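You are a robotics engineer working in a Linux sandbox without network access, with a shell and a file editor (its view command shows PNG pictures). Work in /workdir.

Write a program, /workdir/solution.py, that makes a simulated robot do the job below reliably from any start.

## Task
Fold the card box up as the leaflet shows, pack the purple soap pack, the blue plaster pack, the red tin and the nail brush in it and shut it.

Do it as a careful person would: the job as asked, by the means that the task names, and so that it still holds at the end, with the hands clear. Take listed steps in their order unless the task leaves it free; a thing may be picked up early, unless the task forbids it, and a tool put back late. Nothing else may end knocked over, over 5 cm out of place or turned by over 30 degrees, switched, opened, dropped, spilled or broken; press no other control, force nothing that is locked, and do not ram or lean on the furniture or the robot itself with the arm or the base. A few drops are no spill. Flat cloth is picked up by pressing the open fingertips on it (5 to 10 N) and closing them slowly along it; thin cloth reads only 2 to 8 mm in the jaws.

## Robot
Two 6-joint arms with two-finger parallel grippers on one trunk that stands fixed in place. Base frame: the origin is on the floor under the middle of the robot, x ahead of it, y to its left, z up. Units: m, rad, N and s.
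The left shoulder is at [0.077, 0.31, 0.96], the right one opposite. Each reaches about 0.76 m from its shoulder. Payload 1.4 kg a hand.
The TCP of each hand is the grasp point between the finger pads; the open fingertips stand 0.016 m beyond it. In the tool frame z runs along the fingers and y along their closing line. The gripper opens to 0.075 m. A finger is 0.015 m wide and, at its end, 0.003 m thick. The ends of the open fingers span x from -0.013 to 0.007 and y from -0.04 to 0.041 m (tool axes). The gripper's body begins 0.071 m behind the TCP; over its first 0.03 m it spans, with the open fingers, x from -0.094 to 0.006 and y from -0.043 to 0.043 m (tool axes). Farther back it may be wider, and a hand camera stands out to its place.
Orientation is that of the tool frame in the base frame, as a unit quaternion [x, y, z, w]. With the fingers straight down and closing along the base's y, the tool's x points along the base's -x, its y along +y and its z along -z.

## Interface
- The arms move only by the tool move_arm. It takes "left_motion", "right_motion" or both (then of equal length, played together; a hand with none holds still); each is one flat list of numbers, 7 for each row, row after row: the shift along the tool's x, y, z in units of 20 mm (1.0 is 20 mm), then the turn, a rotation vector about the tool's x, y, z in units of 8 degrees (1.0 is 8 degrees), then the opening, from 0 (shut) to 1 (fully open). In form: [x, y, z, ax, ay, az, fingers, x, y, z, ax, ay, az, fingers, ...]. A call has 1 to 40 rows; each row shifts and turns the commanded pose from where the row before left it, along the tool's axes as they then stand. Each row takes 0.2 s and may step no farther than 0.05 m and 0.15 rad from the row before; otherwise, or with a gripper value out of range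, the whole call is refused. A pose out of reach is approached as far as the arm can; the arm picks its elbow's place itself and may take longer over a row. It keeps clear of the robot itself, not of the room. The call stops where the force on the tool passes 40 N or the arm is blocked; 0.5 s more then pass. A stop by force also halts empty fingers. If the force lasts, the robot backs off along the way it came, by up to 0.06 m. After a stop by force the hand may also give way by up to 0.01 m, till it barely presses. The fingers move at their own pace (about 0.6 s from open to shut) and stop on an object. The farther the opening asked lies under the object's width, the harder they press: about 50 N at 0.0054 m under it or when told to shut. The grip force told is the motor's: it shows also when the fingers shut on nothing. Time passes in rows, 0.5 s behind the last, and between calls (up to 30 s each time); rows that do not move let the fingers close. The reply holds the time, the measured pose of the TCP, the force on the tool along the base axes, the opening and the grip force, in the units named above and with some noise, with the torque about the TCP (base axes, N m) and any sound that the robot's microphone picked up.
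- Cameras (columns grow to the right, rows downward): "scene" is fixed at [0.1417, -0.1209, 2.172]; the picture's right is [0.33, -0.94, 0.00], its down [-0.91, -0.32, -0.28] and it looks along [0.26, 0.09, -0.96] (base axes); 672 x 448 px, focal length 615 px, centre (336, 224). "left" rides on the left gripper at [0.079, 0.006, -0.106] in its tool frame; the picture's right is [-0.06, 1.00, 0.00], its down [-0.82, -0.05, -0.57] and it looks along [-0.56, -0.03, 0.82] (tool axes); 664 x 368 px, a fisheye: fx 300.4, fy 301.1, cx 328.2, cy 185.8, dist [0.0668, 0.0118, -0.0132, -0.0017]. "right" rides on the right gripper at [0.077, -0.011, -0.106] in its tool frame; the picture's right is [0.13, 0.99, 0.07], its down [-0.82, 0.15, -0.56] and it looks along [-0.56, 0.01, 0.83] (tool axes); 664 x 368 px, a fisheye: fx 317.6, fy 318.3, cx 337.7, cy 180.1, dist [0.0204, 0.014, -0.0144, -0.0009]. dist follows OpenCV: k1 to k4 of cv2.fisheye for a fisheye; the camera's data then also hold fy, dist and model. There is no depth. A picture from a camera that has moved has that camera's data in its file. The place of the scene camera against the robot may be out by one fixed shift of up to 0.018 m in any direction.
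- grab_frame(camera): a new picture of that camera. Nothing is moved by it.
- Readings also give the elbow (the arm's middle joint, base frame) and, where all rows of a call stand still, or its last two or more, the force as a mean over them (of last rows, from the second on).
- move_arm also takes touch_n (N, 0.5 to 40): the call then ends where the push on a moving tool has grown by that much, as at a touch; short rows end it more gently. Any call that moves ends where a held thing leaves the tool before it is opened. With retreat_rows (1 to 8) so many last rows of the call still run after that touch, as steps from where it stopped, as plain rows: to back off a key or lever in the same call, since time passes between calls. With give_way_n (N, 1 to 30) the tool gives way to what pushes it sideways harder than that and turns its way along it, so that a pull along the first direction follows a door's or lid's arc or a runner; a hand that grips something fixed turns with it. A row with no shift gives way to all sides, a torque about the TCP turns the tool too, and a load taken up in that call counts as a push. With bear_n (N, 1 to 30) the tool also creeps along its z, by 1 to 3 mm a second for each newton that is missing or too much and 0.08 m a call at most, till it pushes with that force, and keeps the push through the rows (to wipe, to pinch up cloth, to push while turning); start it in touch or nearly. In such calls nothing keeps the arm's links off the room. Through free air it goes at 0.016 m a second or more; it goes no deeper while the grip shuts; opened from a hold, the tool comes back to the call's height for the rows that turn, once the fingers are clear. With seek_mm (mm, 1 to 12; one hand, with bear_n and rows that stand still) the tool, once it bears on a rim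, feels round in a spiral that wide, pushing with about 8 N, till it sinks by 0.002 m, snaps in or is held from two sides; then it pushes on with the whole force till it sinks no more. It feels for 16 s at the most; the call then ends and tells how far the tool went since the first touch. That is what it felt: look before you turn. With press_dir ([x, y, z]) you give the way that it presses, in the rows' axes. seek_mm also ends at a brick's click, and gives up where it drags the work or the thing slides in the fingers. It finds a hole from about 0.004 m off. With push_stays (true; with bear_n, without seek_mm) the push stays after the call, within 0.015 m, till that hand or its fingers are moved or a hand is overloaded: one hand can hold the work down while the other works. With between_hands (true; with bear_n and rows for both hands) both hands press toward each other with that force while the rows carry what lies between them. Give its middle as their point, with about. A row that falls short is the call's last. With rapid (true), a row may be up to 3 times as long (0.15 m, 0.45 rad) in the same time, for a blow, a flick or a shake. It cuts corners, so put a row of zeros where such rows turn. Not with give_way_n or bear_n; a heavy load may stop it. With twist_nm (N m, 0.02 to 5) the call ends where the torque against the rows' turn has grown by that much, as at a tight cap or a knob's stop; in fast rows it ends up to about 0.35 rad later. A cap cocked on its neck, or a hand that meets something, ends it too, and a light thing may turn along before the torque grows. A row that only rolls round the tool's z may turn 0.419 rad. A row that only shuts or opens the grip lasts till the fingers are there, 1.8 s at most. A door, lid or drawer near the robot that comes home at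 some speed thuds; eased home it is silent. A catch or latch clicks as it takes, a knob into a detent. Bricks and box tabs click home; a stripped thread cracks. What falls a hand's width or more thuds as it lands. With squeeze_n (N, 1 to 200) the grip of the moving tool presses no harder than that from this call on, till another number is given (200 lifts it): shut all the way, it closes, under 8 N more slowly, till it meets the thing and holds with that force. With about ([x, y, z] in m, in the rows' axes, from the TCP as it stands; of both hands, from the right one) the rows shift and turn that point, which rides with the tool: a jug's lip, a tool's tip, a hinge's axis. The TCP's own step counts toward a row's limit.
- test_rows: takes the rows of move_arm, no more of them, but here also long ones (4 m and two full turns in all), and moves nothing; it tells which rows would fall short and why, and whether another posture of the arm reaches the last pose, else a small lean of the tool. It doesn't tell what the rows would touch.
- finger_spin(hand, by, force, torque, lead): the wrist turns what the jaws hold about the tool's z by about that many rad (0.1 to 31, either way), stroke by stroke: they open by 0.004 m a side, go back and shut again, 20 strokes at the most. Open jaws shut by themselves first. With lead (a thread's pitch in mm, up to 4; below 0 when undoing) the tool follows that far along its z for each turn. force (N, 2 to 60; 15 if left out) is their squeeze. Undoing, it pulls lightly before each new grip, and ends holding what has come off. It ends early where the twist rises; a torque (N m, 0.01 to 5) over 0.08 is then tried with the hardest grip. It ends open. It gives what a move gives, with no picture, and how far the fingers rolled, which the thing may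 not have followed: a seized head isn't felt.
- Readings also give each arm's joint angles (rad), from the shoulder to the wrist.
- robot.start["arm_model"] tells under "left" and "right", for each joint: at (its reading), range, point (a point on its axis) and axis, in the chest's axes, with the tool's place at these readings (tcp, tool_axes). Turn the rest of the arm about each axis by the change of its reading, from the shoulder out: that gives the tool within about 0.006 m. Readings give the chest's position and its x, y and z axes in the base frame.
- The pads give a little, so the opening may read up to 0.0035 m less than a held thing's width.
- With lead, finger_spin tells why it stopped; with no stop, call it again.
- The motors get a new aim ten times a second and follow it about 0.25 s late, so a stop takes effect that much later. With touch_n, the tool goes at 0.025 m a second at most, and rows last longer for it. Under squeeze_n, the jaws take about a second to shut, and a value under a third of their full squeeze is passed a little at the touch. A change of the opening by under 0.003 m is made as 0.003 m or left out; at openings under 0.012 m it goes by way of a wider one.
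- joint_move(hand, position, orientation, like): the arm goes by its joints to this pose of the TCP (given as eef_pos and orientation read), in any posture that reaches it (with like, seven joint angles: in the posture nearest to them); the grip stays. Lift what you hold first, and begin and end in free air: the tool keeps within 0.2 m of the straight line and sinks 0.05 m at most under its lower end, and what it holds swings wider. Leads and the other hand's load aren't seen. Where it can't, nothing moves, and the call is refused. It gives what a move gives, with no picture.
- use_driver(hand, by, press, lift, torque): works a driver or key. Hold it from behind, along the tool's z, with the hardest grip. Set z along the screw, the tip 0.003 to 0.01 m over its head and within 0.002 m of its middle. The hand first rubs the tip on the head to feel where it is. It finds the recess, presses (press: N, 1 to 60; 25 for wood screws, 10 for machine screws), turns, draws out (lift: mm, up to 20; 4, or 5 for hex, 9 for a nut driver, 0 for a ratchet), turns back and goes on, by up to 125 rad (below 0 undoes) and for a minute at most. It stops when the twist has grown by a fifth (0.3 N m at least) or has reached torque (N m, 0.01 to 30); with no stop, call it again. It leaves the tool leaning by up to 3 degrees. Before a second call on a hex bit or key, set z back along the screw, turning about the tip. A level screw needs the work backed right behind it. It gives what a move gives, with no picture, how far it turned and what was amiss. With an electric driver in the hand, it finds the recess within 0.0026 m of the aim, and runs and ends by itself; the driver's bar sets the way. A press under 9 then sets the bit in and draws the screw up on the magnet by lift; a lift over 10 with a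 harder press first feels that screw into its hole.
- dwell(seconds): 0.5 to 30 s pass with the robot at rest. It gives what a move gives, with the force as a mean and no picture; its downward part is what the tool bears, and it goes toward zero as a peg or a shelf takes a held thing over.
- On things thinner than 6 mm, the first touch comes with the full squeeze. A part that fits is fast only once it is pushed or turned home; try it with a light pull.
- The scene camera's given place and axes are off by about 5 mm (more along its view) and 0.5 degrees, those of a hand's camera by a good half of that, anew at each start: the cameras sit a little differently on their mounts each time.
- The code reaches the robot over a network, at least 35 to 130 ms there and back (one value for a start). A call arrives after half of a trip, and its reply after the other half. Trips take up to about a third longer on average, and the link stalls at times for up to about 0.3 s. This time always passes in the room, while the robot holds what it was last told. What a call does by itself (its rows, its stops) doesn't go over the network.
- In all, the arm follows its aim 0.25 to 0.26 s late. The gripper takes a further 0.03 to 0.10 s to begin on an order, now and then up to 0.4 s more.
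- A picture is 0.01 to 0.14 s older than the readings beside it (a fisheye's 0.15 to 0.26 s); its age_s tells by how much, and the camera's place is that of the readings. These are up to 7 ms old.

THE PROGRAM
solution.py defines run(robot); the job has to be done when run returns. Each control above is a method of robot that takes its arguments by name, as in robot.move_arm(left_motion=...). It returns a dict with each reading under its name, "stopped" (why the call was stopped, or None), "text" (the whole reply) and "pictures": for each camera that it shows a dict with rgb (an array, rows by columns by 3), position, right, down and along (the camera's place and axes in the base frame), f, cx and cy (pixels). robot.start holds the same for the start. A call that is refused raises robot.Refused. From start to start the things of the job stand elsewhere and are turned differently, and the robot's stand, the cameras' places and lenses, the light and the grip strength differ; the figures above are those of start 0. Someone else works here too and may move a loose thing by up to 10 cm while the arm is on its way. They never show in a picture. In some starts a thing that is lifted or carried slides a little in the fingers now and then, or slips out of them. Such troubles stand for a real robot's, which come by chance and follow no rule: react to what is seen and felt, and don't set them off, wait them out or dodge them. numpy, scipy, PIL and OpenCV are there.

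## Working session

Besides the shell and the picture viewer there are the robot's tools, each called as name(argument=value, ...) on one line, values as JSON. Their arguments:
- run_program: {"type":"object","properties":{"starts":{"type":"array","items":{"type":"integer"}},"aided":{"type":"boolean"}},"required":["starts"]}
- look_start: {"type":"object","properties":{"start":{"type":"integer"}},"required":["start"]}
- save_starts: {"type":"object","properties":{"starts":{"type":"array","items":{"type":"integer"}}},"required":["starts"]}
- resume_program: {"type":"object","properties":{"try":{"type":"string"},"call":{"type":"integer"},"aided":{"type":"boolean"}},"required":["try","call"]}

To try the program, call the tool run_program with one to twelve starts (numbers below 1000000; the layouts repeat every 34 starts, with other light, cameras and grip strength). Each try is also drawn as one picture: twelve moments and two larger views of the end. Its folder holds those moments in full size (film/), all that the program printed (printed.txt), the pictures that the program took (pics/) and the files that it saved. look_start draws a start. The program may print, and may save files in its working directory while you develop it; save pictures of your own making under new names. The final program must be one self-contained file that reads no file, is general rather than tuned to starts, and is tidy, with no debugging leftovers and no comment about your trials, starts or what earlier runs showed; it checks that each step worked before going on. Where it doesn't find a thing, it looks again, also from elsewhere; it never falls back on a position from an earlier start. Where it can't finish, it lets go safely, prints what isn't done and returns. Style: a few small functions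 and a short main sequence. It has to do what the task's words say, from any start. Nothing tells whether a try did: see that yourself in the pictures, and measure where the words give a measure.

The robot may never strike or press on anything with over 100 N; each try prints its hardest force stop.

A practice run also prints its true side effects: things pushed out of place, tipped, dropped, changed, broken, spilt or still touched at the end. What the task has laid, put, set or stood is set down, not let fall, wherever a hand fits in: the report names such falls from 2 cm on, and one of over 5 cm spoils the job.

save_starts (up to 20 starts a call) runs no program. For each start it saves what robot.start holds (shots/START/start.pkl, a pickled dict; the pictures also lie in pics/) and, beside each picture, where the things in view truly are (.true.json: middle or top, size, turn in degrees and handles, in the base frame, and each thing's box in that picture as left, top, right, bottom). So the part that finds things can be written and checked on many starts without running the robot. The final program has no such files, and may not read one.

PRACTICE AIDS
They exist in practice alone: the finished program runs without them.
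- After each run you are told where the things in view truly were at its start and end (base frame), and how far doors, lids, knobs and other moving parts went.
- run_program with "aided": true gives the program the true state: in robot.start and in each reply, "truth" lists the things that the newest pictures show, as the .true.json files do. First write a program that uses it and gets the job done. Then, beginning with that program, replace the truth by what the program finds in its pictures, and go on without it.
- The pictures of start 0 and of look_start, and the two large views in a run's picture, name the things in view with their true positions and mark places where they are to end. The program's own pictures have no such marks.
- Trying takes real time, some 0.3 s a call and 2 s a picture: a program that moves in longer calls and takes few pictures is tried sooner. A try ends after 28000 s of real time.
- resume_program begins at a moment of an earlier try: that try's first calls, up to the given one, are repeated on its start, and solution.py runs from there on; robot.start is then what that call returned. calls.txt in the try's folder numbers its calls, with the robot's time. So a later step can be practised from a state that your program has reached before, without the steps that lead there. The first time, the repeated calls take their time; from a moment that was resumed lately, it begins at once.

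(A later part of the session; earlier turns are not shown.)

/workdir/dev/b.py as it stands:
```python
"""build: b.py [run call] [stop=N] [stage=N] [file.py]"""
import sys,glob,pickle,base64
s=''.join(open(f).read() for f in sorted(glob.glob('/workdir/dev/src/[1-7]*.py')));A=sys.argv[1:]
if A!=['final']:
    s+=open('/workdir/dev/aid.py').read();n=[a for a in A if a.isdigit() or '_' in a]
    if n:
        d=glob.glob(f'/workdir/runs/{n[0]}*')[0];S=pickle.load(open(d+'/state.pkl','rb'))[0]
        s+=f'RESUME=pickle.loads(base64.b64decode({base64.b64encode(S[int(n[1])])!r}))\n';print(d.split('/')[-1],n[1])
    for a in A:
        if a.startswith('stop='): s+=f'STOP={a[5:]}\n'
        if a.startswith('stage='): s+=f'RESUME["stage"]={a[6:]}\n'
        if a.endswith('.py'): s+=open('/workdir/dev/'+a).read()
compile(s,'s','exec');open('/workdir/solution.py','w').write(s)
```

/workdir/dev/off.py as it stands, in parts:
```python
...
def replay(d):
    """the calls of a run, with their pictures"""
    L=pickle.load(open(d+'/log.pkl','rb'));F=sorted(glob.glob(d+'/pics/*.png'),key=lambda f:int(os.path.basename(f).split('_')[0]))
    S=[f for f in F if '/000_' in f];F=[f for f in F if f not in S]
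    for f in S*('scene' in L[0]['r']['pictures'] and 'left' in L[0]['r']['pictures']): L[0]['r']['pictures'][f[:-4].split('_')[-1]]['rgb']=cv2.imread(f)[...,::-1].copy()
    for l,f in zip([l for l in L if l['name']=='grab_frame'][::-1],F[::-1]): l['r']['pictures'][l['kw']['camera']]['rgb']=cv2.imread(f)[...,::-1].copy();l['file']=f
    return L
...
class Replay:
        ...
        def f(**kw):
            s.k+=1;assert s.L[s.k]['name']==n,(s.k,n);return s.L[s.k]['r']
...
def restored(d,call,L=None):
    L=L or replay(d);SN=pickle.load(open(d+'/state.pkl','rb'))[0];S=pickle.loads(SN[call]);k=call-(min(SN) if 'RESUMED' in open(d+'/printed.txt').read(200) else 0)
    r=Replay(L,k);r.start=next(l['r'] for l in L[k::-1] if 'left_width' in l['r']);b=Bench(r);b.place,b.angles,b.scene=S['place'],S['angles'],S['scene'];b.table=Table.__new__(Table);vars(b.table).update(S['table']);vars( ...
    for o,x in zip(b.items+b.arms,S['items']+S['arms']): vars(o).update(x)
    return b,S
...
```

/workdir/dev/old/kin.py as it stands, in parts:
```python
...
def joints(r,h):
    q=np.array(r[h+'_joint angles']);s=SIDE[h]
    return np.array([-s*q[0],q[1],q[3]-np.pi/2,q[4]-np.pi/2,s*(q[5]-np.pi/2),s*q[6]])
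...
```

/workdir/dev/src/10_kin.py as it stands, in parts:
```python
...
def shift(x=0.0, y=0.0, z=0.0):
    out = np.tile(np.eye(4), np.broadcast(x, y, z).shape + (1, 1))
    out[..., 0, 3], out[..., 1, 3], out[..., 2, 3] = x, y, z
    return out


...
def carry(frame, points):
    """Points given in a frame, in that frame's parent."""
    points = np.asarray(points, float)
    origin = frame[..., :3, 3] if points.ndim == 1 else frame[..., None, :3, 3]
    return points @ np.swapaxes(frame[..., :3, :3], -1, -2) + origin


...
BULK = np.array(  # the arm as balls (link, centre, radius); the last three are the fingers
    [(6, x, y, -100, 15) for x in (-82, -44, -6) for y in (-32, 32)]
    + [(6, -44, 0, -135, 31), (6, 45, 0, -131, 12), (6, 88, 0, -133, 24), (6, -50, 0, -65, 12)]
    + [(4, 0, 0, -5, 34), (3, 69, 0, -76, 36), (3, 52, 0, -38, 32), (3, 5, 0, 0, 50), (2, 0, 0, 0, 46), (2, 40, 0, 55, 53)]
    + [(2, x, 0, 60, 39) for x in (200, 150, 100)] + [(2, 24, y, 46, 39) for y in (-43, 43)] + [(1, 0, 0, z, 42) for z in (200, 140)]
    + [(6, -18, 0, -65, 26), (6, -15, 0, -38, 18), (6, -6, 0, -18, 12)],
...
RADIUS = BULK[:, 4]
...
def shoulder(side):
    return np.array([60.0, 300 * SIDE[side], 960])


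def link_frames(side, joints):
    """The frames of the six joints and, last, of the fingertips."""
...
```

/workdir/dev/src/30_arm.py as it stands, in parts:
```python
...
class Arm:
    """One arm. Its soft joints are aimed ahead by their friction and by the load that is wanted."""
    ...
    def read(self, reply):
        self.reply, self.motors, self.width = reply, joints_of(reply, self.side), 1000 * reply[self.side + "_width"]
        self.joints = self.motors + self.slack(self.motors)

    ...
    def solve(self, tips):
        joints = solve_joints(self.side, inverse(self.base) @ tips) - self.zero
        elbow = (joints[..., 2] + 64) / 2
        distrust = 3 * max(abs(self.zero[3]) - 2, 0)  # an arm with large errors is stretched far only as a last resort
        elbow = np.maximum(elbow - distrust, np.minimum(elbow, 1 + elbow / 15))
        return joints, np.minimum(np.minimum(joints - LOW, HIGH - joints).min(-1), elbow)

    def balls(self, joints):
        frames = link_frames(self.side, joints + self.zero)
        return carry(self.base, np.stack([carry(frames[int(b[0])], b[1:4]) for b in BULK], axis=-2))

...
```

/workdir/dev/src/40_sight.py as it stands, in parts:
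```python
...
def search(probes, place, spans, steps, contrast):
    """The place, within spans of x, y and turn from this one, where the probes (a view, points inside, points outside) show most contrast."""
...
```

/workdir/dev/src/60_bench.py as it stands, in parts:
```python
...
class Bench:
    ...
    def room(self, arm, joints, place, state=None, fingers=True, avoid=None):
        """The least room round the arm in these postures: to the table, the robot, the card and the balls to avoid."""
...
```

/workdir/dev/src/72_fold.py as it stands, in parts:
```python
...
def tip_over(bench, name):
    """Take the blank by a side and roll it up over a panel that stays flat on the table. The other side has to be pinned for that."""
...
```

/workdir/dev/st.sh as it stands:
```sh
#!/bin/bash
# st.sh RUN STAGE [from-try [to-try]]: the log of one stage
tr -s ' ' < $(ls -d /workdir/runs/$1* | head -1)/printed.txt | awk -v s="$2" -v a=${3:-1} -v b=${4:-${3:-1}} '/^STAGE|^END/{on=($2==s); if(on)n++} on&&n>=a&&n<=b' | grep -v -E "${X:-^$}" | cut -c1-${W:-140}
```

View /workdir/v/m.png

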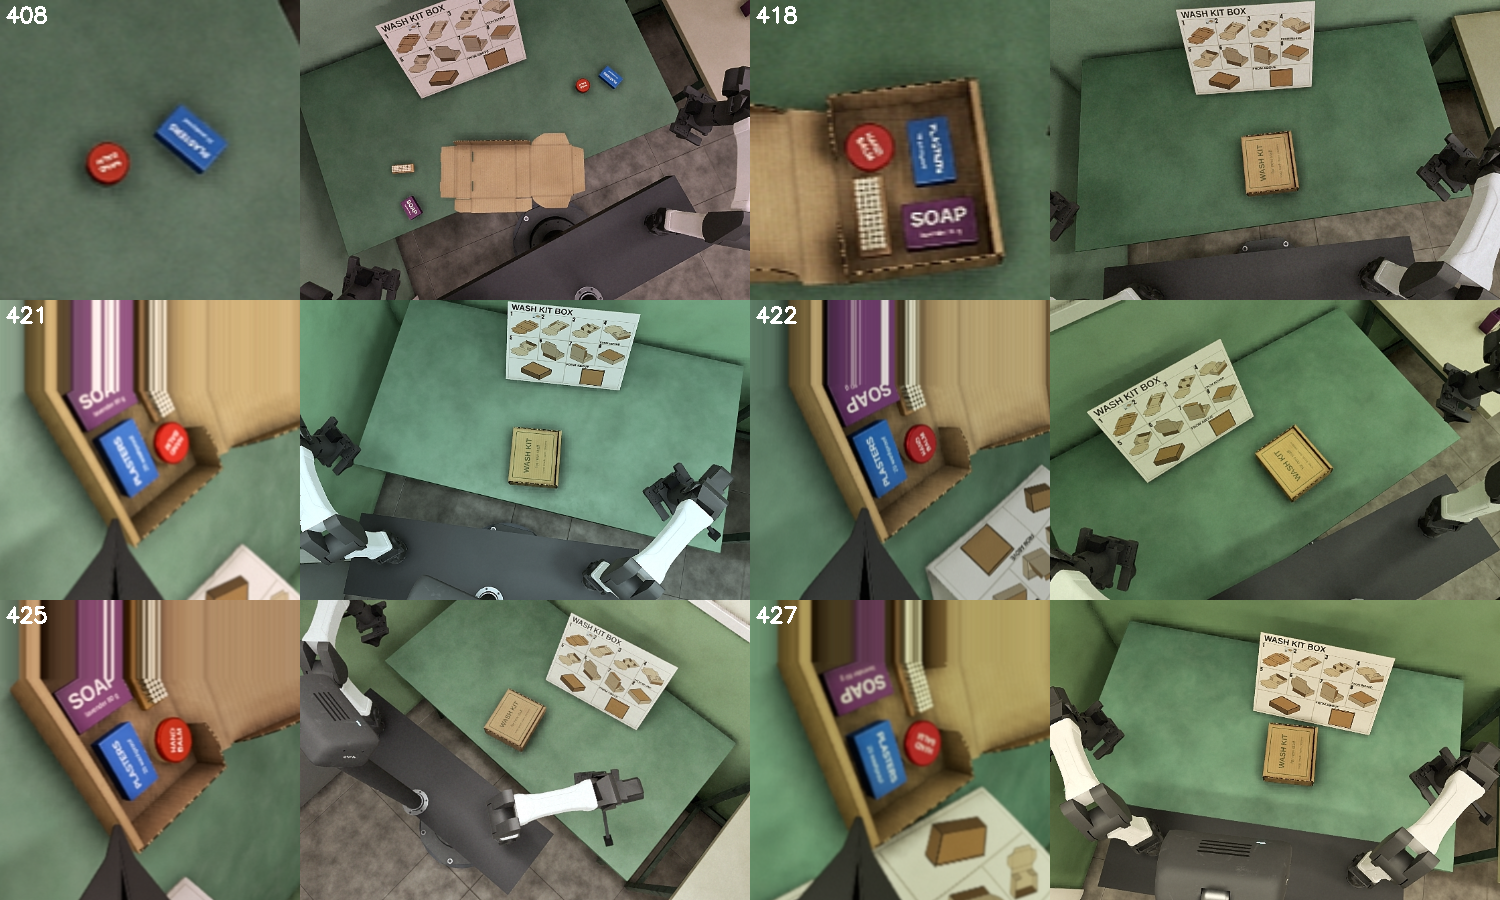

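View /workdir/runs/107_start408/film.png

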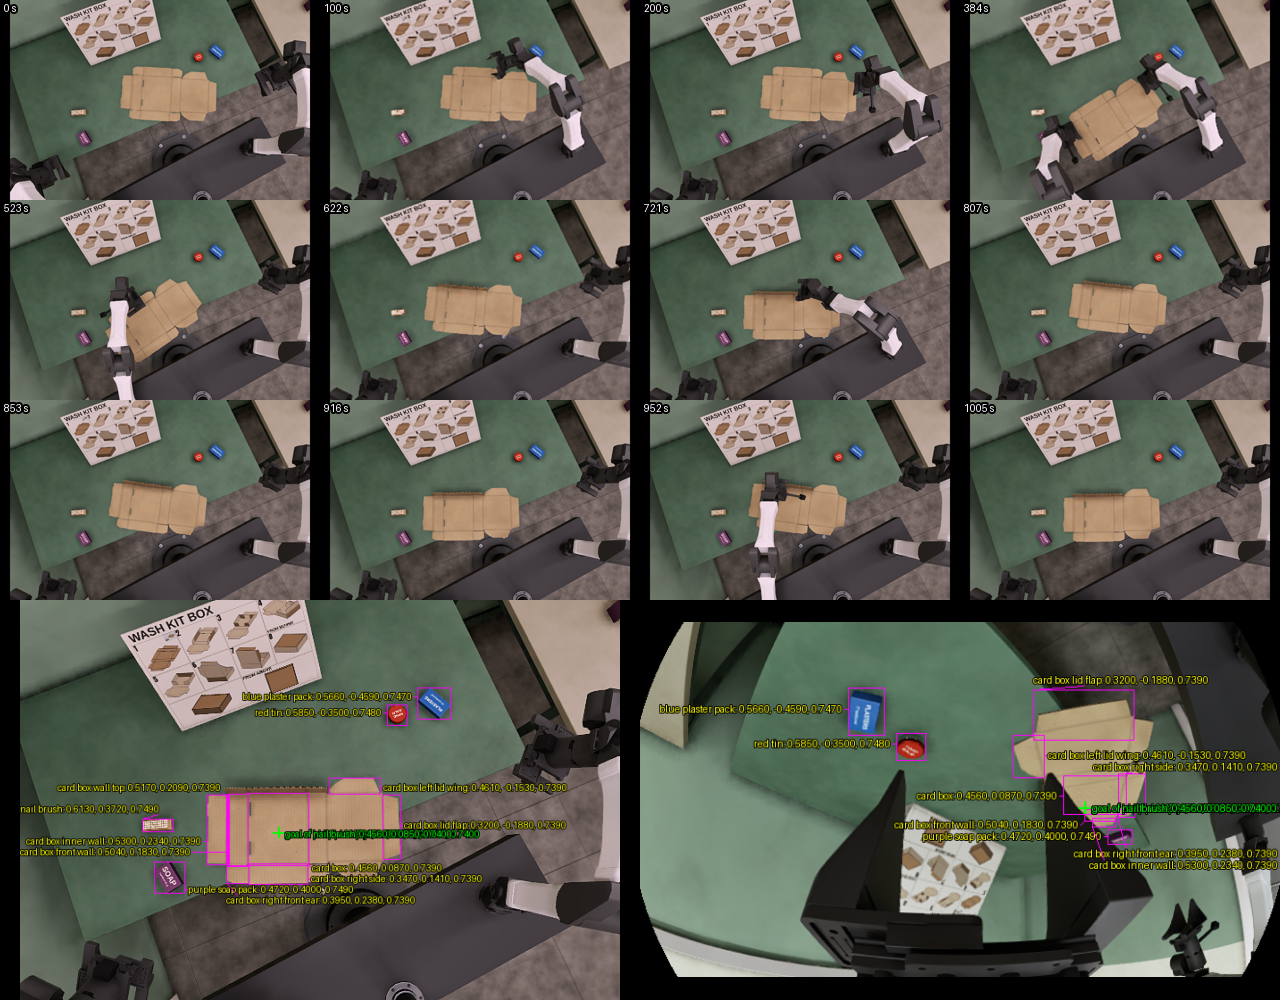

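```bash
cd /workdir/dev; ./py b.py stop=3; cat src/10_kin.py | sed -n 60,142p
```

```text
def nudge(move, twist):
    return shift(*move) @ turn(unit(twist), length(twist))


def inverse(frame):
    return np.linalg.inv(frame)


def carry(frame, points):
    """Points given in a frame, in that frame's parent."""
    points = np.asarray(points, float)
    origin = frame[..., :3, 3] if points.ndim == 1 else frame[..., None, :3, 3]
    return points @ np.swapaxes(frame[..., :3, :3], -1, -2) + origin


def blend(a, b, share):
    step = inverse(a) @ b
    return a @ nudge(share * step[:3, 3], share * turn_of(step))


def between(a, b, count=5):
    return np.array([blend(a, b, share) for share in np.linspace(0, 1, count)])


# ---------------------------------------------------------------- arm geometry

SIDE = {"left": 1, "right": -1}
LINKS = [((0, 0, 0), Z), ((20, 0, 0), Y), ((0, 0, 264), Y), ((245, 0, 60), Y), ((0, 0, -74), X), ((0, 0, 0), Z)]
LOW = np.array([-148.0, -88, -88, -178, -88, -118])
HIGH = np.array([148.0, 118, 85, -1, 88, 118])
TIP = shift(z=16)  # the fingertips' frame in the tool frame
FLANGE = shift(-44, 0, -166.3) @ DOWN @ TIP
LENS = (82, 0, -124)  # about where the hand's camera is
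JAW = 75.0
BULK = np.array(  # the arm as balls (link, centre, radius); the last three are the fingers
    [(6, x, y, -100, 15) for x in (-82, -44, -6) for y in (-32, 32)]
    + [(6, -44, 0, -135, 31), (6, 45, 0, -131, 12), (6, 88, 0, -133, 24), (6, -50, 0, -65, 12)]
    + [(4, 0, 0, -5, 34), (3, 69, 0, -76, 36), (3, 52, 0, -38, 32), (3, 5, 0, 0, 50), (2, 0, 0, 0, 46), (2, 40, 0, 55, 53)]
    + [(2, x, 0, 60, 39) for x in (200, 150, 100)] + [(2, 24, y, 46, 39) for y in (-43, 43)] + [(1, 0, 0, z, 42) for z in (200, 140)]
    + [(6, -18, 0, -65, 26), (6, -15, 0, -38, 18), (6, -6, 0, -18, 12)],
    float,
)
RADIUS = BULK[:, 4]


def joints_of(reply, side):
    q, s = np.degrees(reply[side + "_joint angles"]), SIDE[side]
    return np.array([-s * q[0], q[1], q[3] - 90, q[4] - 90, s * (q[5] - 90), s * q[6]])


def tip_of(reply, side):
    twist = Rotation.from_quat(reply[side + "_orientation"]).as_rotvec(degrees=True)
    return nudge(1000 * np.array(reply[side + "_eef_pos"]), twist) @ TIP


def shoulder(side):
    return np.array([60.0, 300 * SIDE[side], 960])


def link_frames(side, joints):
    """The frames of the six joints and, last, of the fingertips."""
    frame, out = shift(*shoulder(side)), []
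    for k, (offset, axis) in enumerate(LINKS):
        frame = frame @ shift(*offset) @ turn(axis, joints[..., k])
        out.append(frame)
    return out + [frame @ FLANGE]


def solve_joints(side, tips):
    """Joint angles for fingertip poses; the arm is stretched toward those out of reach."""
    flange = tips @ inverse(FLANGE)
    x, y, z = np.moveaxis(flange[..., :3, 3] - shoulder(side), -1, 0)
    m = turn(Z, -atan(y, x)) @ flange
    pitch = atan(m[..., 0, 2], m[..., 2, 2])
    out, up = np.hypot(x, y) - 20 + 74 * sin(pitch), z + 74 * cos(pitch)
    span, upper, fore = np.hypot(out, up), 264, np.hypot(245, 60)
    bend = np.degrees(np.arccos(np.clip((span**2 - upper**2 - fore**2) / (2 * upper * fore), -1, 1)))
    lift = atan(out, up) - atan(fore * sin(bend), upper + fore * cos(bend))
    elbow = bend - atan(245, 60)
    sway, roll = -atan(m[..., 1, 2], length(m[..., 1, :2])), atan(m[..., 1, 0], m[..., 1, 1])
    return np.stack([atan(y, x), lift, elbow, pitch - lift - elbow, sway, roll], axis=-1)
```

run_program(starts=[408], aided=true)

```text
start 408: the program ran to its end; ended at 823 s after 416 calls; force stops 0; side effects: none; picture: runs/108_start408/film.png
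truly, at the start (base frame, m): card box middle [0.513, -0.048, 0.739], turned 149.0 degrees; purple soap pack middle [0.472, 0.4, 0.749], turned -174.0 degrees; card box inside top [0.512, -0.05, 0.74], turned 149.0 degrees; blue plaster pack middle [0.566, -0.459, 0.747], turned 21.0 degrees; red tin middle [0.585, -0.35, 0.748], turned 84.0 degrees; nail brush middle [0.613, 0.372, 0.749], turned 67.0 degrees; card box lid flap middle [0.356, -0.311, 0.739], turned to 0.0 degrees (shut 90.0, open 0.0); card box lid middle [0.406, -0.228, 0.739], turned to -0.0 degrees (shut 90.0, open 0.0); card box right lid wing middle [0.308, -0.173, 0.739], turned to 0.0 degrees (shut 90.0, open 0.0); card box left lid wing middle [0.5, -0.288, 0.739], turned to 0.0 degrees (shut 90.0, open 0.0)
truly, at the end (base frame, m): card box middle [0.458, 0.114, 0.739], turned 154.0 degrees; purple soap pack middle [0.472, 0.4, 0.749], turned -174.0 degrees; card box inside top [0.458, 0.113, 0.74], turned 154.0 degrees; blue plaster pack middle [0.566, -0.459, 0.747], turned 21.0 degrees; red tin middle [0.585, -0.35, 0.748], turned 84.0 degrees; nail brush middle [0.613, 0.372, 0.749], turned 67.0 degrees; card box right front ear middle [0.396, 0.265, 0.739], turned to 0.0 degrees (shut 90.0, open 0.0); card box right side middle [0.349, 0.168, 0.739], turned to 0.4 degrees (shut 90.0, open 0.0); card box inner wall middle [0.531, 0.262, 0.739], turned to 0.0 degrees (shut 90.0, open 0.0); card box wall top middle [0.518, 0.237, 0.739], turned to 0.0 degrees (shut 90.0, open 0.0); card box lid flap middle [0.324, -0.161, 0.739], turned to 0.0 degrees (shut 90.0, open 0.0); card box front wall middle [0.506, 0.211, 0.739], turned to -0.0 degrees (shut 90.0, open 0.0)
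truly, parts that move: card box lid flap turns from 90 (shut) to 0 (open) degrees: 0 at the start, 0 to 0 on the way, 0 at the end; card box lid turns from 90 (shut) to 0 (open) degrees: -0 at the start, -0.1 to -0 on the way, 0 at the end; card box right lid wing turns from 90 (shut) to 0 (open) degrees: 0 at the start, 0 to 0 on the way, -0 at the end; card box left lid wing turns from 90 (shut) to 0 (open) degrees: 0 at the start, 0 to 0 on the way, 0 at the end; card box right front ear turns from 90 (shut) to 0 (open) degrees: -0 at the start, -0.1 to 0.1 on the way, 0 at the end; card box right side turns from 90 (shut) to 0 (open) degrees: 0 at the start, 0 to 0.7 on the way, 0.4 at the end; card box inner wall turns from 90 (shut) to 0 (open) degrees: -0 at the start, -0 to -0 on the way, 0 at the end; card box back wall turns from 90 (shut) to 0 (open) degrees: -0 at the start, -0.2 to 0.4 on the way, 0 at the end
```

```bash
cd /workdir/dev; grep -E "^SURVEY|^STAGE|^fold|^The" ../runs/108_start408/printed.txt | cut -c1-200; W=260 ./st.sh 108_start408 3 1 3
```

```text
SURVEY #93  524,-43/150 edge 365,0/-4 leaflet 813,9/-6
STAGE 2 raise_side s- t167 #93 box=513,-48/149
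STAGE 3 tip_over s+ t361 #191 box=405,82/-175 s-=83 e-+=-1 e--=-1
fold ('side', 1): the right hand fell short
STAGE 3 tip_over s+ t438 #224 box=493,57/147 s+=1 s-=83 e-+=-1 e--=-1
fold ('side', 1): the box has moved
STAGE 3 tip_over s+ t458 #236 box=458,117/159 s+=1 s-=80 e-+=1 e--=-1
fold ('side', 1): the right hand fell short
STAGE 3 tip_over s+ t529 #269 box=494,57/146 s+=1 s-=83 e-+=1 e--=-1
fold ('side', 1): the box has moved
STAGE 3 tip_over s+ t549 #281 box=454,114/153 s+=1 s-=83 e-+=1 e--=-1
fold ('side', 1): the right hand fell short
STAGE 3 tip_over s+ t620 #314 box=491,57/146 s-=83 e-+=1 e--=-1
fold ('side', 1): the box has moved
STAGE 3 tip_over s+ t639 #326 box=460,114/154 s-=83 e-+=2 e--=-1
fold ('side', 1): the right hand fell short
STAGE 3 tip_over s+ t709 #359 box=493,56/146 s-=83 e-+=1 e--=-1
fold ('side', 1): the box has moved
STAGE 3 tip_over s+ t729 #371 box=462,114/154 s-=83 e-+=2 e--=-1
fold ('side', 1): the right hand fell short
STAGE 3 tip_over s+ t803 #404 box=495,57/147 s-=83 e-+=1 e--=-1
fold ('side', 1): the box has moved
STAGE 3 tip_over s+ t822 #416 box=458,114/154 s-=83 e-+=2 e--=-1
The box is not folded, packed or shut: could not fold ('side', 1)
STAGE 3 tip_over s+ t361 #191 box=405,82/-175 s-=83 e-+=-1 e--=-1
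 SLIDE 413,85/-174 > 500,60/146
 chose __init__ r s- -40 30 -1 sc14 0s
 look #196 moved -2,1/-0 z747.2 err -3,1/0.1 1s
 take #197 |r -99,44,24 e2,4,-3 F1,0,1 w39.0
 grip #198 box=409,83/-175 s-=90 |r -100,43,25 e1,3,-1 F1,0,1 w2.0
 lead #199 box=490,60/146 s-=89 |r -128,127,25 e3,-1,-2 F-1,0,-1 w2.0
 release #200 s-=83 |r -98,64,66 e0,-1,-3 F0,1,2 w30.0
 look #205 moved 2,0/1 z747.6 err -2,2/-0.1 1s
 chose __init__ l s- 0 0 -1 sc5 pin 115,30,2 32s
 look #210 moved 0,-1/0 z747.2 err -2,1/-0.0 1s
 take #211 |l -104,-3,13 e3,-3,-2 F-1,1,-1 w54.8
 grip #212 box=500,53/146 s+=1 s-=112 |l -107,-4,13 e-1,-4,-2 F0,1,-1 w2.0
 >> #213 right hand out of reach, approached as far as the arm can: row 27 (row 27: the arm would meet the other arm; short by 0.014 m and 0.035 rad)
fold ('side', 1): the right hand fell short
 withdraw #214 box=494,57/147 s-=89 |l -109,-6,14 e-2,-2,0 F0,0,0 w21.8
 withdraw #215 box=493,57/147 s-=83 |l -84,-2,91 e-1,1,-3 F1,0,1 w74.8
 withdraw #216 |r 151,143,172 e0,1,-4 F0,0,1 w22.4
 withdraw #217 |r 161,168,251 e-1,1,-4 F1,1,3 w74.4
 look #224 moved -3,-1/1 z747.5 s-~83 err -2,-1/0.1 1s
STAGE 3 tip_over s+ t438 #224 box=493,57/147 s+=1 s-=83 e-+=-1 e--=-1
 chose __init__ r s- -20 50 -1 sc3 pin 115,-30,2 0s
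 travel #225 box=464,111/158 s-=80 e-+=0 |r -98,63,62 e-5,-3,11 F-1,-3,-4 w54.4
 look #229 moved 55,-27/10 z748.2 err 0,1/-0.1 1s
fold ('side', 1): the box has moved
 withdraw #230 box=458,117/159 e-+=2 |r -137,117,63 e-3,1,2 F0,0,-1 w74.4
 withdraw #231 e-+=1 |r -108,161,116 e0,-2,-2 F2,3,2 w74.4
 look #236 moved 7,-5/1 z747.4 s-~81 err -2,0/0.2 1s
STAGE 3 tip_over s+ t458 #236 box=458,117/159 s+=1 s-=80 e-+=1 e--=-1
 SLIDE 465,120/160 > 500,60/146
 chose __init__ r s- -40 30 -1 sc14 0s
 look #241 moved 0,1/-0 z747.2 err -2,1/-0.1 1s
 take #242 |r -103,44,21 e0,4,-5 F0,0,0 w39.4
 grip #243 box=464,115/159 s-=90 |r -104,44,22 e0,4,-4 F0,0,0 w2.0
 lead #244 box=488,61/145 s-=89 |r -133,106,23 e4,-1,-4 F0,1,1 w2.0
 release #245 box=491,60/145 s-=83 |r -97,64,66 e0,-1,-3 F0,0,0 w30.2
 look #250 moved 2,-1/0 z747.6 err -2,1/0.2 1s
 chose __init__ l s- 0 0 -1 sc7 pin 115,30,2 29s
 look #255 moved -1,-1/-0 z747.5 err -3,1/-0.0 1s
 take #256 |l -103,-4,13 e3,-4,-2 F-1,1,-2 w54.8
 grip #257 box=501,53/145t1 s-=112 |l -107,-5,14 e0,-5,-2 F-1,1,-2 w2.0
 >> #258 right hand out of reach, approached as far as the arm can: row 27 (row 27: the arm would meet the other arm; short by 0.014 m and 0.035 rad)
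 travel #258 box=501,53/145 |r 149,145,176 e0,0,0 F0,0,1 w2.4
fold ('side', 1): the right hand fell short
 withdraw #259 box=495,57/146 s-=90 |l -108,-6,12 e-1,-1,-1 F0,0,0 w21.6
 withdraw #260 box=494,57/146 s-=83 |l -83,-2,92 e-1,3,-2 F1,-1,2 w75.0
 withdraw #261 |r 150,144,175 e1,1,-2 F0,0,0 w22.4
 withdraw #262 |r 158,169,252 e-2,1,-3 F1,1,3 w74.8
 look #269 moved -1,0/1 z747.6 s-~84 err -1,-1/0.2 1s
```

```bash
cd /workdir/dev; wc meet*.py self*.py; cat meet4.py; grep -h "would meet" ../runs/*/printed.txt | sed 's/.*would meet/would meet/; s/;.*//' | sort | uniq -c; grep -l "would meet the other" ../runs/*/printed.txt
```

```text
  28  141 1917 meet.py
  24  101 1612 meet2.py
  27   70 1842 meet3.py
   2    4  206 meet4.py
  14   54 1012 self2.py
  10   19  798 self3.py
 105  389 7387 total
exec(open("/workdir/dev/meet3.py").read().split("if __name__=='__main__':\n  B=")[0])
out=pickle.load(open('/tmp/guard.pkl','rb'));show(out[24]);B=fit(out[24]);show(B);print(B.round().astype(int).tolist())
     47 would meet the other arm
     18 would meet the robot's body
../runs/006_start16/printed.txt
../runs/021_start16/printed.txt
../runs/026_start16/printed.txt
../runs/027_start16/printed.txt
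../runs/031_start16/printed.txt
../runs/036_start16/printed.txt
../runs/038_start16/printed.txt
../runs/064_start16/printed.txt
../runs/085_start108/printed.txt
../runs/090_start110/printed.txt
../runs/091_start102/printed.txt
../runs/092_start102/printed.txt
../runs/092_start113/printed.txt
../runs/093_start102/printed.txt
../runs/093_start112/printed.txt
../runs/094_start113/printed.txt
../runs/108_start408/printed.txt
```

```bash
cd /workdir/dev; cat dry.py; cat src/47_table.py
```

```text
"""kinematic dry run of the whole job on layouts; look is a no-op"""
exec(open("/workdir/dev/off.py").read())
import traceback
class Mock:
    class Refused(Exception): pass
    def __init__(s,n):
        s.start=shot(n)[0];s.T={h:tip_of(s.start,h)@inverse(TIP) for h in SIDE};s.r=dict(s.start);s.r['text']='';s.sq=200;s.t=0;s.calls=0;s.w={h:.075 for h in SIDE}
    def move_arm(s,**kw):
        s.r=dict(s.r);s.sq=kw.get('squeeze_n',s.sq);s.calls+=1
        for h in SIDE:
            rows=np.reshape(kw.get(h+'_motion',[]),(-1,7));s.t+=.2*len(rows)+.3
            for row in rows:
                s.T[h]=s.T[h]@nudge(row[:3]*20,row[3:6]*8);s.r[h+'_width']=row[6]*.075 if row[6] else .0025 if s.sq>20 else (.047 if s.w[h]>.074 else .033) if s.sq==8 else .042
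                if row[6]: s.w[h]=row[6]*.075
            if kw and not len(rows): continue
            j=solve_joints(h,s.T[h]@TIP);g=SIDE[h];a=B.arms[h=='right']
            if kw and abs(j-a.goal).max()<25: j=a.goal-a.slack(a.goal)
            s.r[h+'_joint angles']=np.radians([-g*j[0],j[1],0,j[2]+90,j[3]+90,g*j[4]+90,g*j[5]]);s.r[h+'_eef_pos']=s.T[h][:3,3]/1e3;s.r[h+'_orientation']=Rotation.from_matrix(s.T[h][:3,:3]).as_quat()
        return s.r
    def dwell(s,seconds): s.t+=seconds;return s.r
    def joint_move(s,hand,position,orientation,**k): return s.r
OUT=[];VERB=os.environ.get('V')
def say(*a): OUT.append(' '.join(map(str,a)))
def short(n): return n if isinstance(n,str) else n.name[:4] if isinstance(n,Item) else n[0][0]+''.join('+-'[v<0] for v in n[1:])
def survey(b):
    global B;B=b;o=bench_of(N);b.place,b.table,b.items=o.place,o.table,o.items
    for it in b.items:
        if it.place is None: it.place=shift(400,-520,b.place[2,3]-1.5);it.size=np.array(it.size)
        it.last=it.place
    for a in b.arms: a.move(*(step(tip,JAW) for tip in a.tip(np.linspace(a.goal,TUCKED,16))))
    b.park()
    if os.environ.get("Z"):
        for a in b.arms: a.zero[3]=5;a.base=shift(20)
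def find_items(b,items):
    for it in items: it.last=it.place=shift(*LASTMOVE*(it.place is None))@it.last
LOOKS=0
def look(b,*a):
    global LOOKS;LOOKS+=1;b.views=[0]
Bench.look=look;trimmed=lambda v,p,a:p;Item.measure=lambda *a:True
def wrapf(name,f):
    g=globals()[name]
    def h(*a,**k): return f(g,*a,**k)
    globals()[name]=h
def _sl(g,b,p): say(f'[{CUR}>{p[0,3]:.0f},{p[1,3]:.0f}/{yaw(p):.0f}]');g(b,p)
def _as(g,b,it,p): g(b,it,p);it.last=it.place;say(f'({short(it)} {it.place[0,3]:.0f},{it.place[1,3]:.0f})' if VERB else f'({short(it)})')
def until(b,done,task,stroke,*args):
    global CUR;CUR=stroke.__name__[:5]+(' '+short(args[0]) if args else '')
    if not done() or stroke is flatten: clear_table(b,[b.place]);stroke(b,*args)
def _se(g,b,h): g(b,h);h.clicks=2
wrapf('seat_tabs',_se);wrapf('slide',_sl);wrapf('set_aside',_as)
_tr=Bench.travel;_mv=Arm.move
def move(a,*p,**k):
    if k.get('pace')==45:
        r=B.room(a,a.solve(np.array([s[0] for s in p]))[0],B.place,avoid=a.other.balls(a.other.joints))
        if r.min()<0: say(f'!room {CUR} {r[0]:.0f} {r.min():.0f} {r[-1]:.0f}')
    if sys._getframe(1).f_code.co_name=="rake": globals()["LASTMOVE"]=(p[2][0]-p[1][0])[:3,3];say("draw",LASTMOVE[:2].round())
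    _mv(a,*p,**k)
Arm.move=move
if VERB:
    _ch=Bench.choose
    def ch(b,*a,**k): p=_ch(b,*a,**k);say('\n',CUR,p.arm.side[0],p.option,round(p.score),'' if p.pin is None else p.pin[:3,3]);return p
    Bench.choose=ch
Bench.withdraw=lambda b:say('FAIL',CUR,[f'{f.name}' for f in traceback.extract_tb(sys.exc_info()[2])][-4:],sys.exc_info()[1])
import io,contextlib
if __name__=='__main__':
  for N in map(int,sys.argv[1:]):
    OUT.clear();LOOKS=0;CUR='';t0=time.time();m=Mock(N)
    with contextlib.redirect_stdout(io.StringIO()):
        try: run(m)
        except Exception: say('CRASH',CUR,[(f.name,f.lineno) for f in traceback.extract_tb(sys.exc_info()[2])][-3:],repr(sys.exc_info()[1])[:100])
    print(N,f'{time.time()-t0:.0f}s',*([f'robot {m.t:.0f}s calls {m.calls} looks {LOOKS}'] if VERB else []),*OUT,flush=True)


# ---------------------------------------------------------------- the table

SHEET = turn(Y, -63)  # the leaflet's face from its foot: x up the page, y across it
PAGE = np.array([[0, -210, -60], [297, 210, 0]])
WIDTH = 1270  # of the table's top, short of its rims


class Table:
    """The table's front edge, its ends along that, and the leaflet that stands on it."""

    def __init__(self, views, height):
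        def border(inset):
            up, across = np.linspace(inset, 297 - inset, 12), np.linspace(inset - 210, 210 - inset, 16)
            return carry(SHEET, [(x, y, 0) for x, y in [*product(up, across[[0, -1]]), *product(up[[0, -1]], across)]])

        def brink(view, inside, change):
            alike = length((inside - table_colour(view, height))[..., :2]) < 0.2
            return alike * np.minimum(change[..., GREEN], 0.2 + change[..., BRIGHT]) / 0.2

        self.leaflet = search([(view, border(7), border(-10)) for view in views], shift(700, 0, height), (220, 300, 48), (12, 12, 4),
                              lambda view, inside, d: np.minimum(-d[..., GREEN], 0.2 + d[..., BRIGHT]) / 0.2)
        line = np.linspace(-550 * Y, 450 * Y, 80)
        self.edge = search([(view, line + 8 * X, line - 16 * X) for view in views], shift(270, 0, height), (150, 0, 20), (10, 1, 2), brink)
        self.find_ends(views)

    def find_ends(self, views):
        """How far the table goes to the left and right: to where its green stops."""
        points = carry(self.edge, ground((200, 0, 0), (180, 900), 10))
        off = np.array([np.hypot(*tints(view, points)[:2]) for view in views])
        stops = []
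        for outward in (off[..., 90:], off[..., 90::-1]):
            green = outward[..., :-2] < 0.16
            stops.append(gaussian_filter((green & (outward[..., 2:] > outward[..., :-2] + 0.07)).sum((0, 1)) / (green.sum((0, 1)) + 10), 1))
        left = max(range(400, 861, 10), key=lambda y: stops[0][y // 10] + stops[1][(WIDTH - y) // 10])
        self.ends = left, WIDTH - left

    def margin(self, points):
        """How far these points are within the table's rim."""
        x, y, _ = np.moveaxis(carry(inverse(self.edge), points), -1, 0)
        return np.min([x, self.ends[0] - y, self.ends[1] + y], axis=0)

    def takes(self, card, places):
        """Whether the blank, with these points, can be slid through these places: well on the table, clear of leaflet and robot."""
        gaps = self.distance(carry(places, card)).min(-1)
        clear = gaps[-1] > 25 and gaps.min() > min(gaps[0] - 2, 15) and carry(places[-1], card)[:, 0].min() > PLATE[0] - 10
        return clear and self.margin(carry(places[-1], [0 * Y, 80 * Y])).min() > 45

    def distance(self, points):
        """How far these points are from the leaflet."""
        local = carry(inverse(self.leaflet @ SHEET), points)
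        return length(local - np.clip(local, *PAGE))
```

```bash
cd /workdir/dev; cat meet3.py; cat > /tmp/t.py <<'E'
exec(open('/workdir/dev/off.py').read())
d='/workdir/runs/108_start408';L=replay(d)
_mv=Arm.move
def move(a,*p,**k):
    if k.get('pace')==45:
        J=a.solve(np.array([s[0] for s in p]))[0];av=a.other.balls(a.other.joints)
        r=B.room(a,J,B.place,avoid=av);r2=B.room(a,J,B.place)
        print(a.side,'from',a.goal.round(),'to',J[-1].round(),'other',a.other.joints.round());print(' room',r.round().astype(int));print(' w/o ',r2.round().astype(int))
        D=cdist(a.balls(J[-1]),av)-RADIUS[:,None]-RADIUS;i,j=np.unravel_index(D.argmin(),D.shape);print(' end',D.min().round(),BULK[i],BULK[j])
    try: _mv(a,*p,**k)
    except Trouble:
        for nm,f in(('cal',lambda x:x.balls(x.joints)),('raw',lambda x:np.stack([carry(link_frames(x.side,x.motors)[int(b[0])],b[1:4]) for b in BULK]))):
            D=cdist(f(a),f(a.other))-RADIUS[:,None]-RADIUS;i,j=np.unravel_index(D.argmin(),D.shape);print(' STOP',nm,D.min().round(),BULK[i],BULK[j],a.joints.round())
        raise
Arm.move=move
for call in (191,224):
    B,S=restored(d,call,L)
    for a in B.arms: print(a.side,a.zero,(a.base@shift(*shoulder(a.side)))[:3,3]-shoulder(a.side))
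    try: tip_over(B,('side',1))
    except Trouble as t: print(t)
E
./py /tmp/t.py
```

```text
exec(open("/workdir/dev/meet2.py").read().split("if __name__")[0])
import sys
f=gaps(FREE).min((1,2));FR=np.array(FREE)[f<70][::2]
J=np.concatenate([[h[0] for h in HIT],[h[1] for h in HIT],FR]);n=len(HIT);kind=np.r_[np.zeros(n),np.ones(n),2*np.ones(len(FR))]
F=[np.stack(link_frames(h,J[:,i]),1) for i,h in enumerate(SIDE)]
def model(B,jac=False):
    L=B[:,0].astype(int);P=[np.einsum('nkij,kj->nki',f[:,L,:3,:3],B[:,1:4])+f[:,L][...,:3,3] for f in F]
    D=np.sqrt(np.maximum((P[0]**2).sum(-1)[:,:,None]+(P[1]**2).sum(-1)[:,None]-2*P[0]@P[1].transpose(0,2,1),0))-B[:,4,None]-B[:,4]
    i,j=np.unravel_index(D.reshape(len(J),-1).argmin(1),D.shape[1:]);N=np.arange(len(J));g=D[N,i,j]
    if not jac: return g,i,j
    u=P[0][N,i]-P[1][N,j];u/=length(u)[:,None];A=np.zeros((len(J),len(B),4))
    A[N,i]+=np.c_[np.einsum('ni,nij->nj',u,F[0][N,L[i],:3,:3]),-np.ones(len(J))];A[N,j]+=np.c_[-np.einsum('ni,nij->nj',u,F[1][N,L[j],:3,:3]),-np.ones(len(J))]
    return g,A.reshape(len(J),-1)
def res(g): return np.where(kind==0,g-np.clip(g,0,6),np.where(kind==1,np.maximum(g,0),np.minimum(g,0)))
def fit(B,its=25):
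    for _ in range(its):
        g,A=model(B,1);r=res(g);A=A[r!=0];r=r[r!=0];B=B.copy();B[:,1:]-=.8*np.linalg.solve(A.T@A+2*np.eye(A.shape[1]),A.T@r).reshape(-1,4)
    return B
def show(B):
    g=model(B)[0];q=(0,1,5,50,95,99,100);print(len(B),round((res(g)**2).sum()),'at',np.percentile(g[:n],q),'free',np.percentile(g[2*n:],q[:3]),flush=True)
if __name__=='__main__':
  B=np.r_[BULK,[(2,40,0,100,40),(2,0,30,30,50),(2,0,-30,30,50),(6,0,0,0,20)]];B=fit(B);show(B)
  out={}
  while len(B)>9:
    c=[(res(model(np.delete(B,k,0))[0])**2).sum() for k in range(len(B))];B=fit(np.delete(B,np.argmin(c),0),10);show(B);out[len(B)]=B
  pickle.dump(out,open('/tmp/guard.pkl','wb'))
  for k in (18,13): print(out[k].round().astype(int).tolist())
left [ 0.8 -0.3  0.3  5.  -0.7 -1. ] [26.5 -1.4  4.6]
right [ 1.   0.3  0.2  1.2 -0.1 -1.9] [21.4 -5.5  5.6]
right from [-38.   0.   5. -12.  20.  80.] to [ 31.  66. -49. -32.  27.  62.] other [ 38.  -1.   5. -12. -20. -80.]
 room [ 51  54  63  77  96 120 149 148 142 135 128 115  75  49  24  24]
 w/o  [ 51  54  63  77  96 120 149 148 142 135 128 115  75  49  24  24]
 end 385.0 [ 2. 24. 43. 46. 39.] [  2.  24. -43.  46.  39.]
right from [ 25.  48. -14. -61.  15.  28.] to [-38.   0.   5. -12.  20.  80.] other [ 38.  -1.   5. -12. -20. -80.]
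 room [ 24  51  82 116 147 152 156 158 130 106  85  69  58  51  51]
 w/o  [ 24  51  82 116 147 152 156 158 130 106  85  69  58  51  51]
 end 518.0 [ 2. 24. 43. 46. 39.] [  2.  24. -43.  46.  39.]
left from [ 38.   0.   5. -12. -20. -80.] to [-26.  53. -21. -57.  -2.  83.] other [-38.  -1.   6. -12.  20.  80.]
 room [ 57  63  71  79  88  98 106 114 123 133 143 155 161 160 158 157 155 154 152 150 148 146 144 142 140 137 127 112  97  82  69  55  43  31  31]
 w/o  [ 57  63  71  79  88  98 106 114 123 133 143 155 161 160 158 157 155 154 152 150 148 146 144 142 140 137 127 112  97  82  69  55  43  31  31]
 end 409.0 [   6.   88.    0. -133.   24.] [   6.  -82.   32. -100.   15.]
right from [-38.   0.   5. -12.  20.  80.] to [  64.   37.   18. -101.  -30.   25.] other [-26.  64. -29. -61.  -2.  84.]
 room [ 46  41  37  51  66  83 102 104 106 108 110 112 114 115 117 118 119 120  99  70  45  28  22  29  18   9   2  -4  -7  -8  -6  -4  -4  -1   4   9  14]
 w/o  [ 46  41  37  51  66  83 102 104 106 108 110 112 114 115 117 118 119 120 121 122 122 115 107 100  94  89  84  79  76  72  69  67  65  64  63  62  62]
 end 29.0 [  3.  69.   0. -76.  36.] [  1.   0.   0. 200.  42.]
 STOP cal 23.0 [  3.  69.   0. -76.  36.] [  2.  24. -43.  46.  39.] [ 64.  16.  11. -49. -12.  25.]
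 STOP raw 6.0 [  3.  69.   0. -76.  36.] [  2.  24. -43.  46.  39.] [ 64.  16.  11. -49. -12.  25.]
the right hand fell short
left [ 0.8 -0.3  0.3  5.  -0.7 -1. ] [26.5 -1.4  4.6]
right [ 1.   0.3  0.2  1.2 -0.1 -1.9] [21.4 -5.5  5.6]
right from [-38.   0.   5. -12.  20.  80.] to [  28.   39.   24. -117.   10.   36.] other [ 38.  -1.   5. -12. -20. -80.]
 room [ 51  53  57  63  72  83  95 110 126 144 162 161 159 155 142 117  92  69  48  29  12   9   9]
 w/o  [ 51  53  57  63  72  83  95 110 126 144 162 161 159 155 142 117  92  69  48  29  12   9   9]
 end 395.0 [ 2. 24. 43. 46. 39.] [  2.  24. -43.  46.  39.]
the box has moved
```

```bash
cd /workdir/dev; cat > /tmp/t.py <<'E'
import glob,re,collections
C=collections.defaultdict(collections.Counter)
for f in sorted(glob.glob('/workdir/runs/09*/printed.txt')):
    st='';ch='';box=None
    for l in open(f):
        if l.startswith('STAGE'): st=' '.join(l.split()[1:3])
        if l.startswith(' SLIDE'): sl=1
        if l.startswith(' chose'):
            ch=l.strip()
            if '__init__' in l:
                w=l.split();C[('slide' if globals().get('sl') else st)][abs(int(w[5]))]+=1
            sl=0
        m=re.search(r'box=(-?\d+),(-?\d+)/(-?\d+)',l)
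        if m:
            b=list(map(int,m.groups()))
            if box and l.startswith('  travel') and (abs(b[0]-box[0])+abs(b[1]-box[1])+2*abs((b[2]-box[2]+180)%360-180))>14: print(f[14:26],st,'|',ch[6:50],'|',box,l.strip()[:90])
            box=b
for k,v in C.items(): print(k,sorted(v.items()))
E
./py /tmp/t.py
```

```text
091_start102 14 roll_front | roll_front l -20 1 sc14 pin 0,30,2 0s | [433, 56, 171] travel #555 box=409,279/-172 in=62 s+=86 e+-=88 s-=87 soap=476,433,749/158 |l 247,-320,257
091_start126 14 roll_front | roll_front r 0 -1 sc14 pin 0,30,2 0s | [421, -32, 4] travel #551 box=420,-43/6 ri=72 in=108 |l -47,-90,95 e5,-1,13 F1,-3,0 w2.3
095_start131 25 shut | tuck_flap r 0 -1 sc14  0s | [388, -128, -22] travel #867 box=364,-290/-21 ba=42 li=19 fl=65 e-+=91 nail=348,-231,754/-21 |r 53,-391,260
2 bend [(0, 2), (10, 3), (20, 1)]
slide [(0, 143), (10, 2), (20, 2), (30, 20), (40, 7), (50, 3)]
3 tip_over [(0, 20), (10, 5), (20, 2), (30, 1), (40, 5)]
12 tip_over [(0, 3), (10, 20), (20, 2), (50, 3)]
13 curl [(20, 5), (30, 23)]
15 tip_over [(0, 5), (10, 4), (20, 1), (40, 3), (50, 13)]
16 twist [(30, 1), (40, 2), (50, 7), (60, 4), (70, 6), (80, 5)]
17 twist [(50, 4), (70, 4), (80, 1)]
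18 twist [(20, 1), (30, 9), (40, 15)]
2 raise_side [(0, 8), (10, 11), (20, 7)]
```

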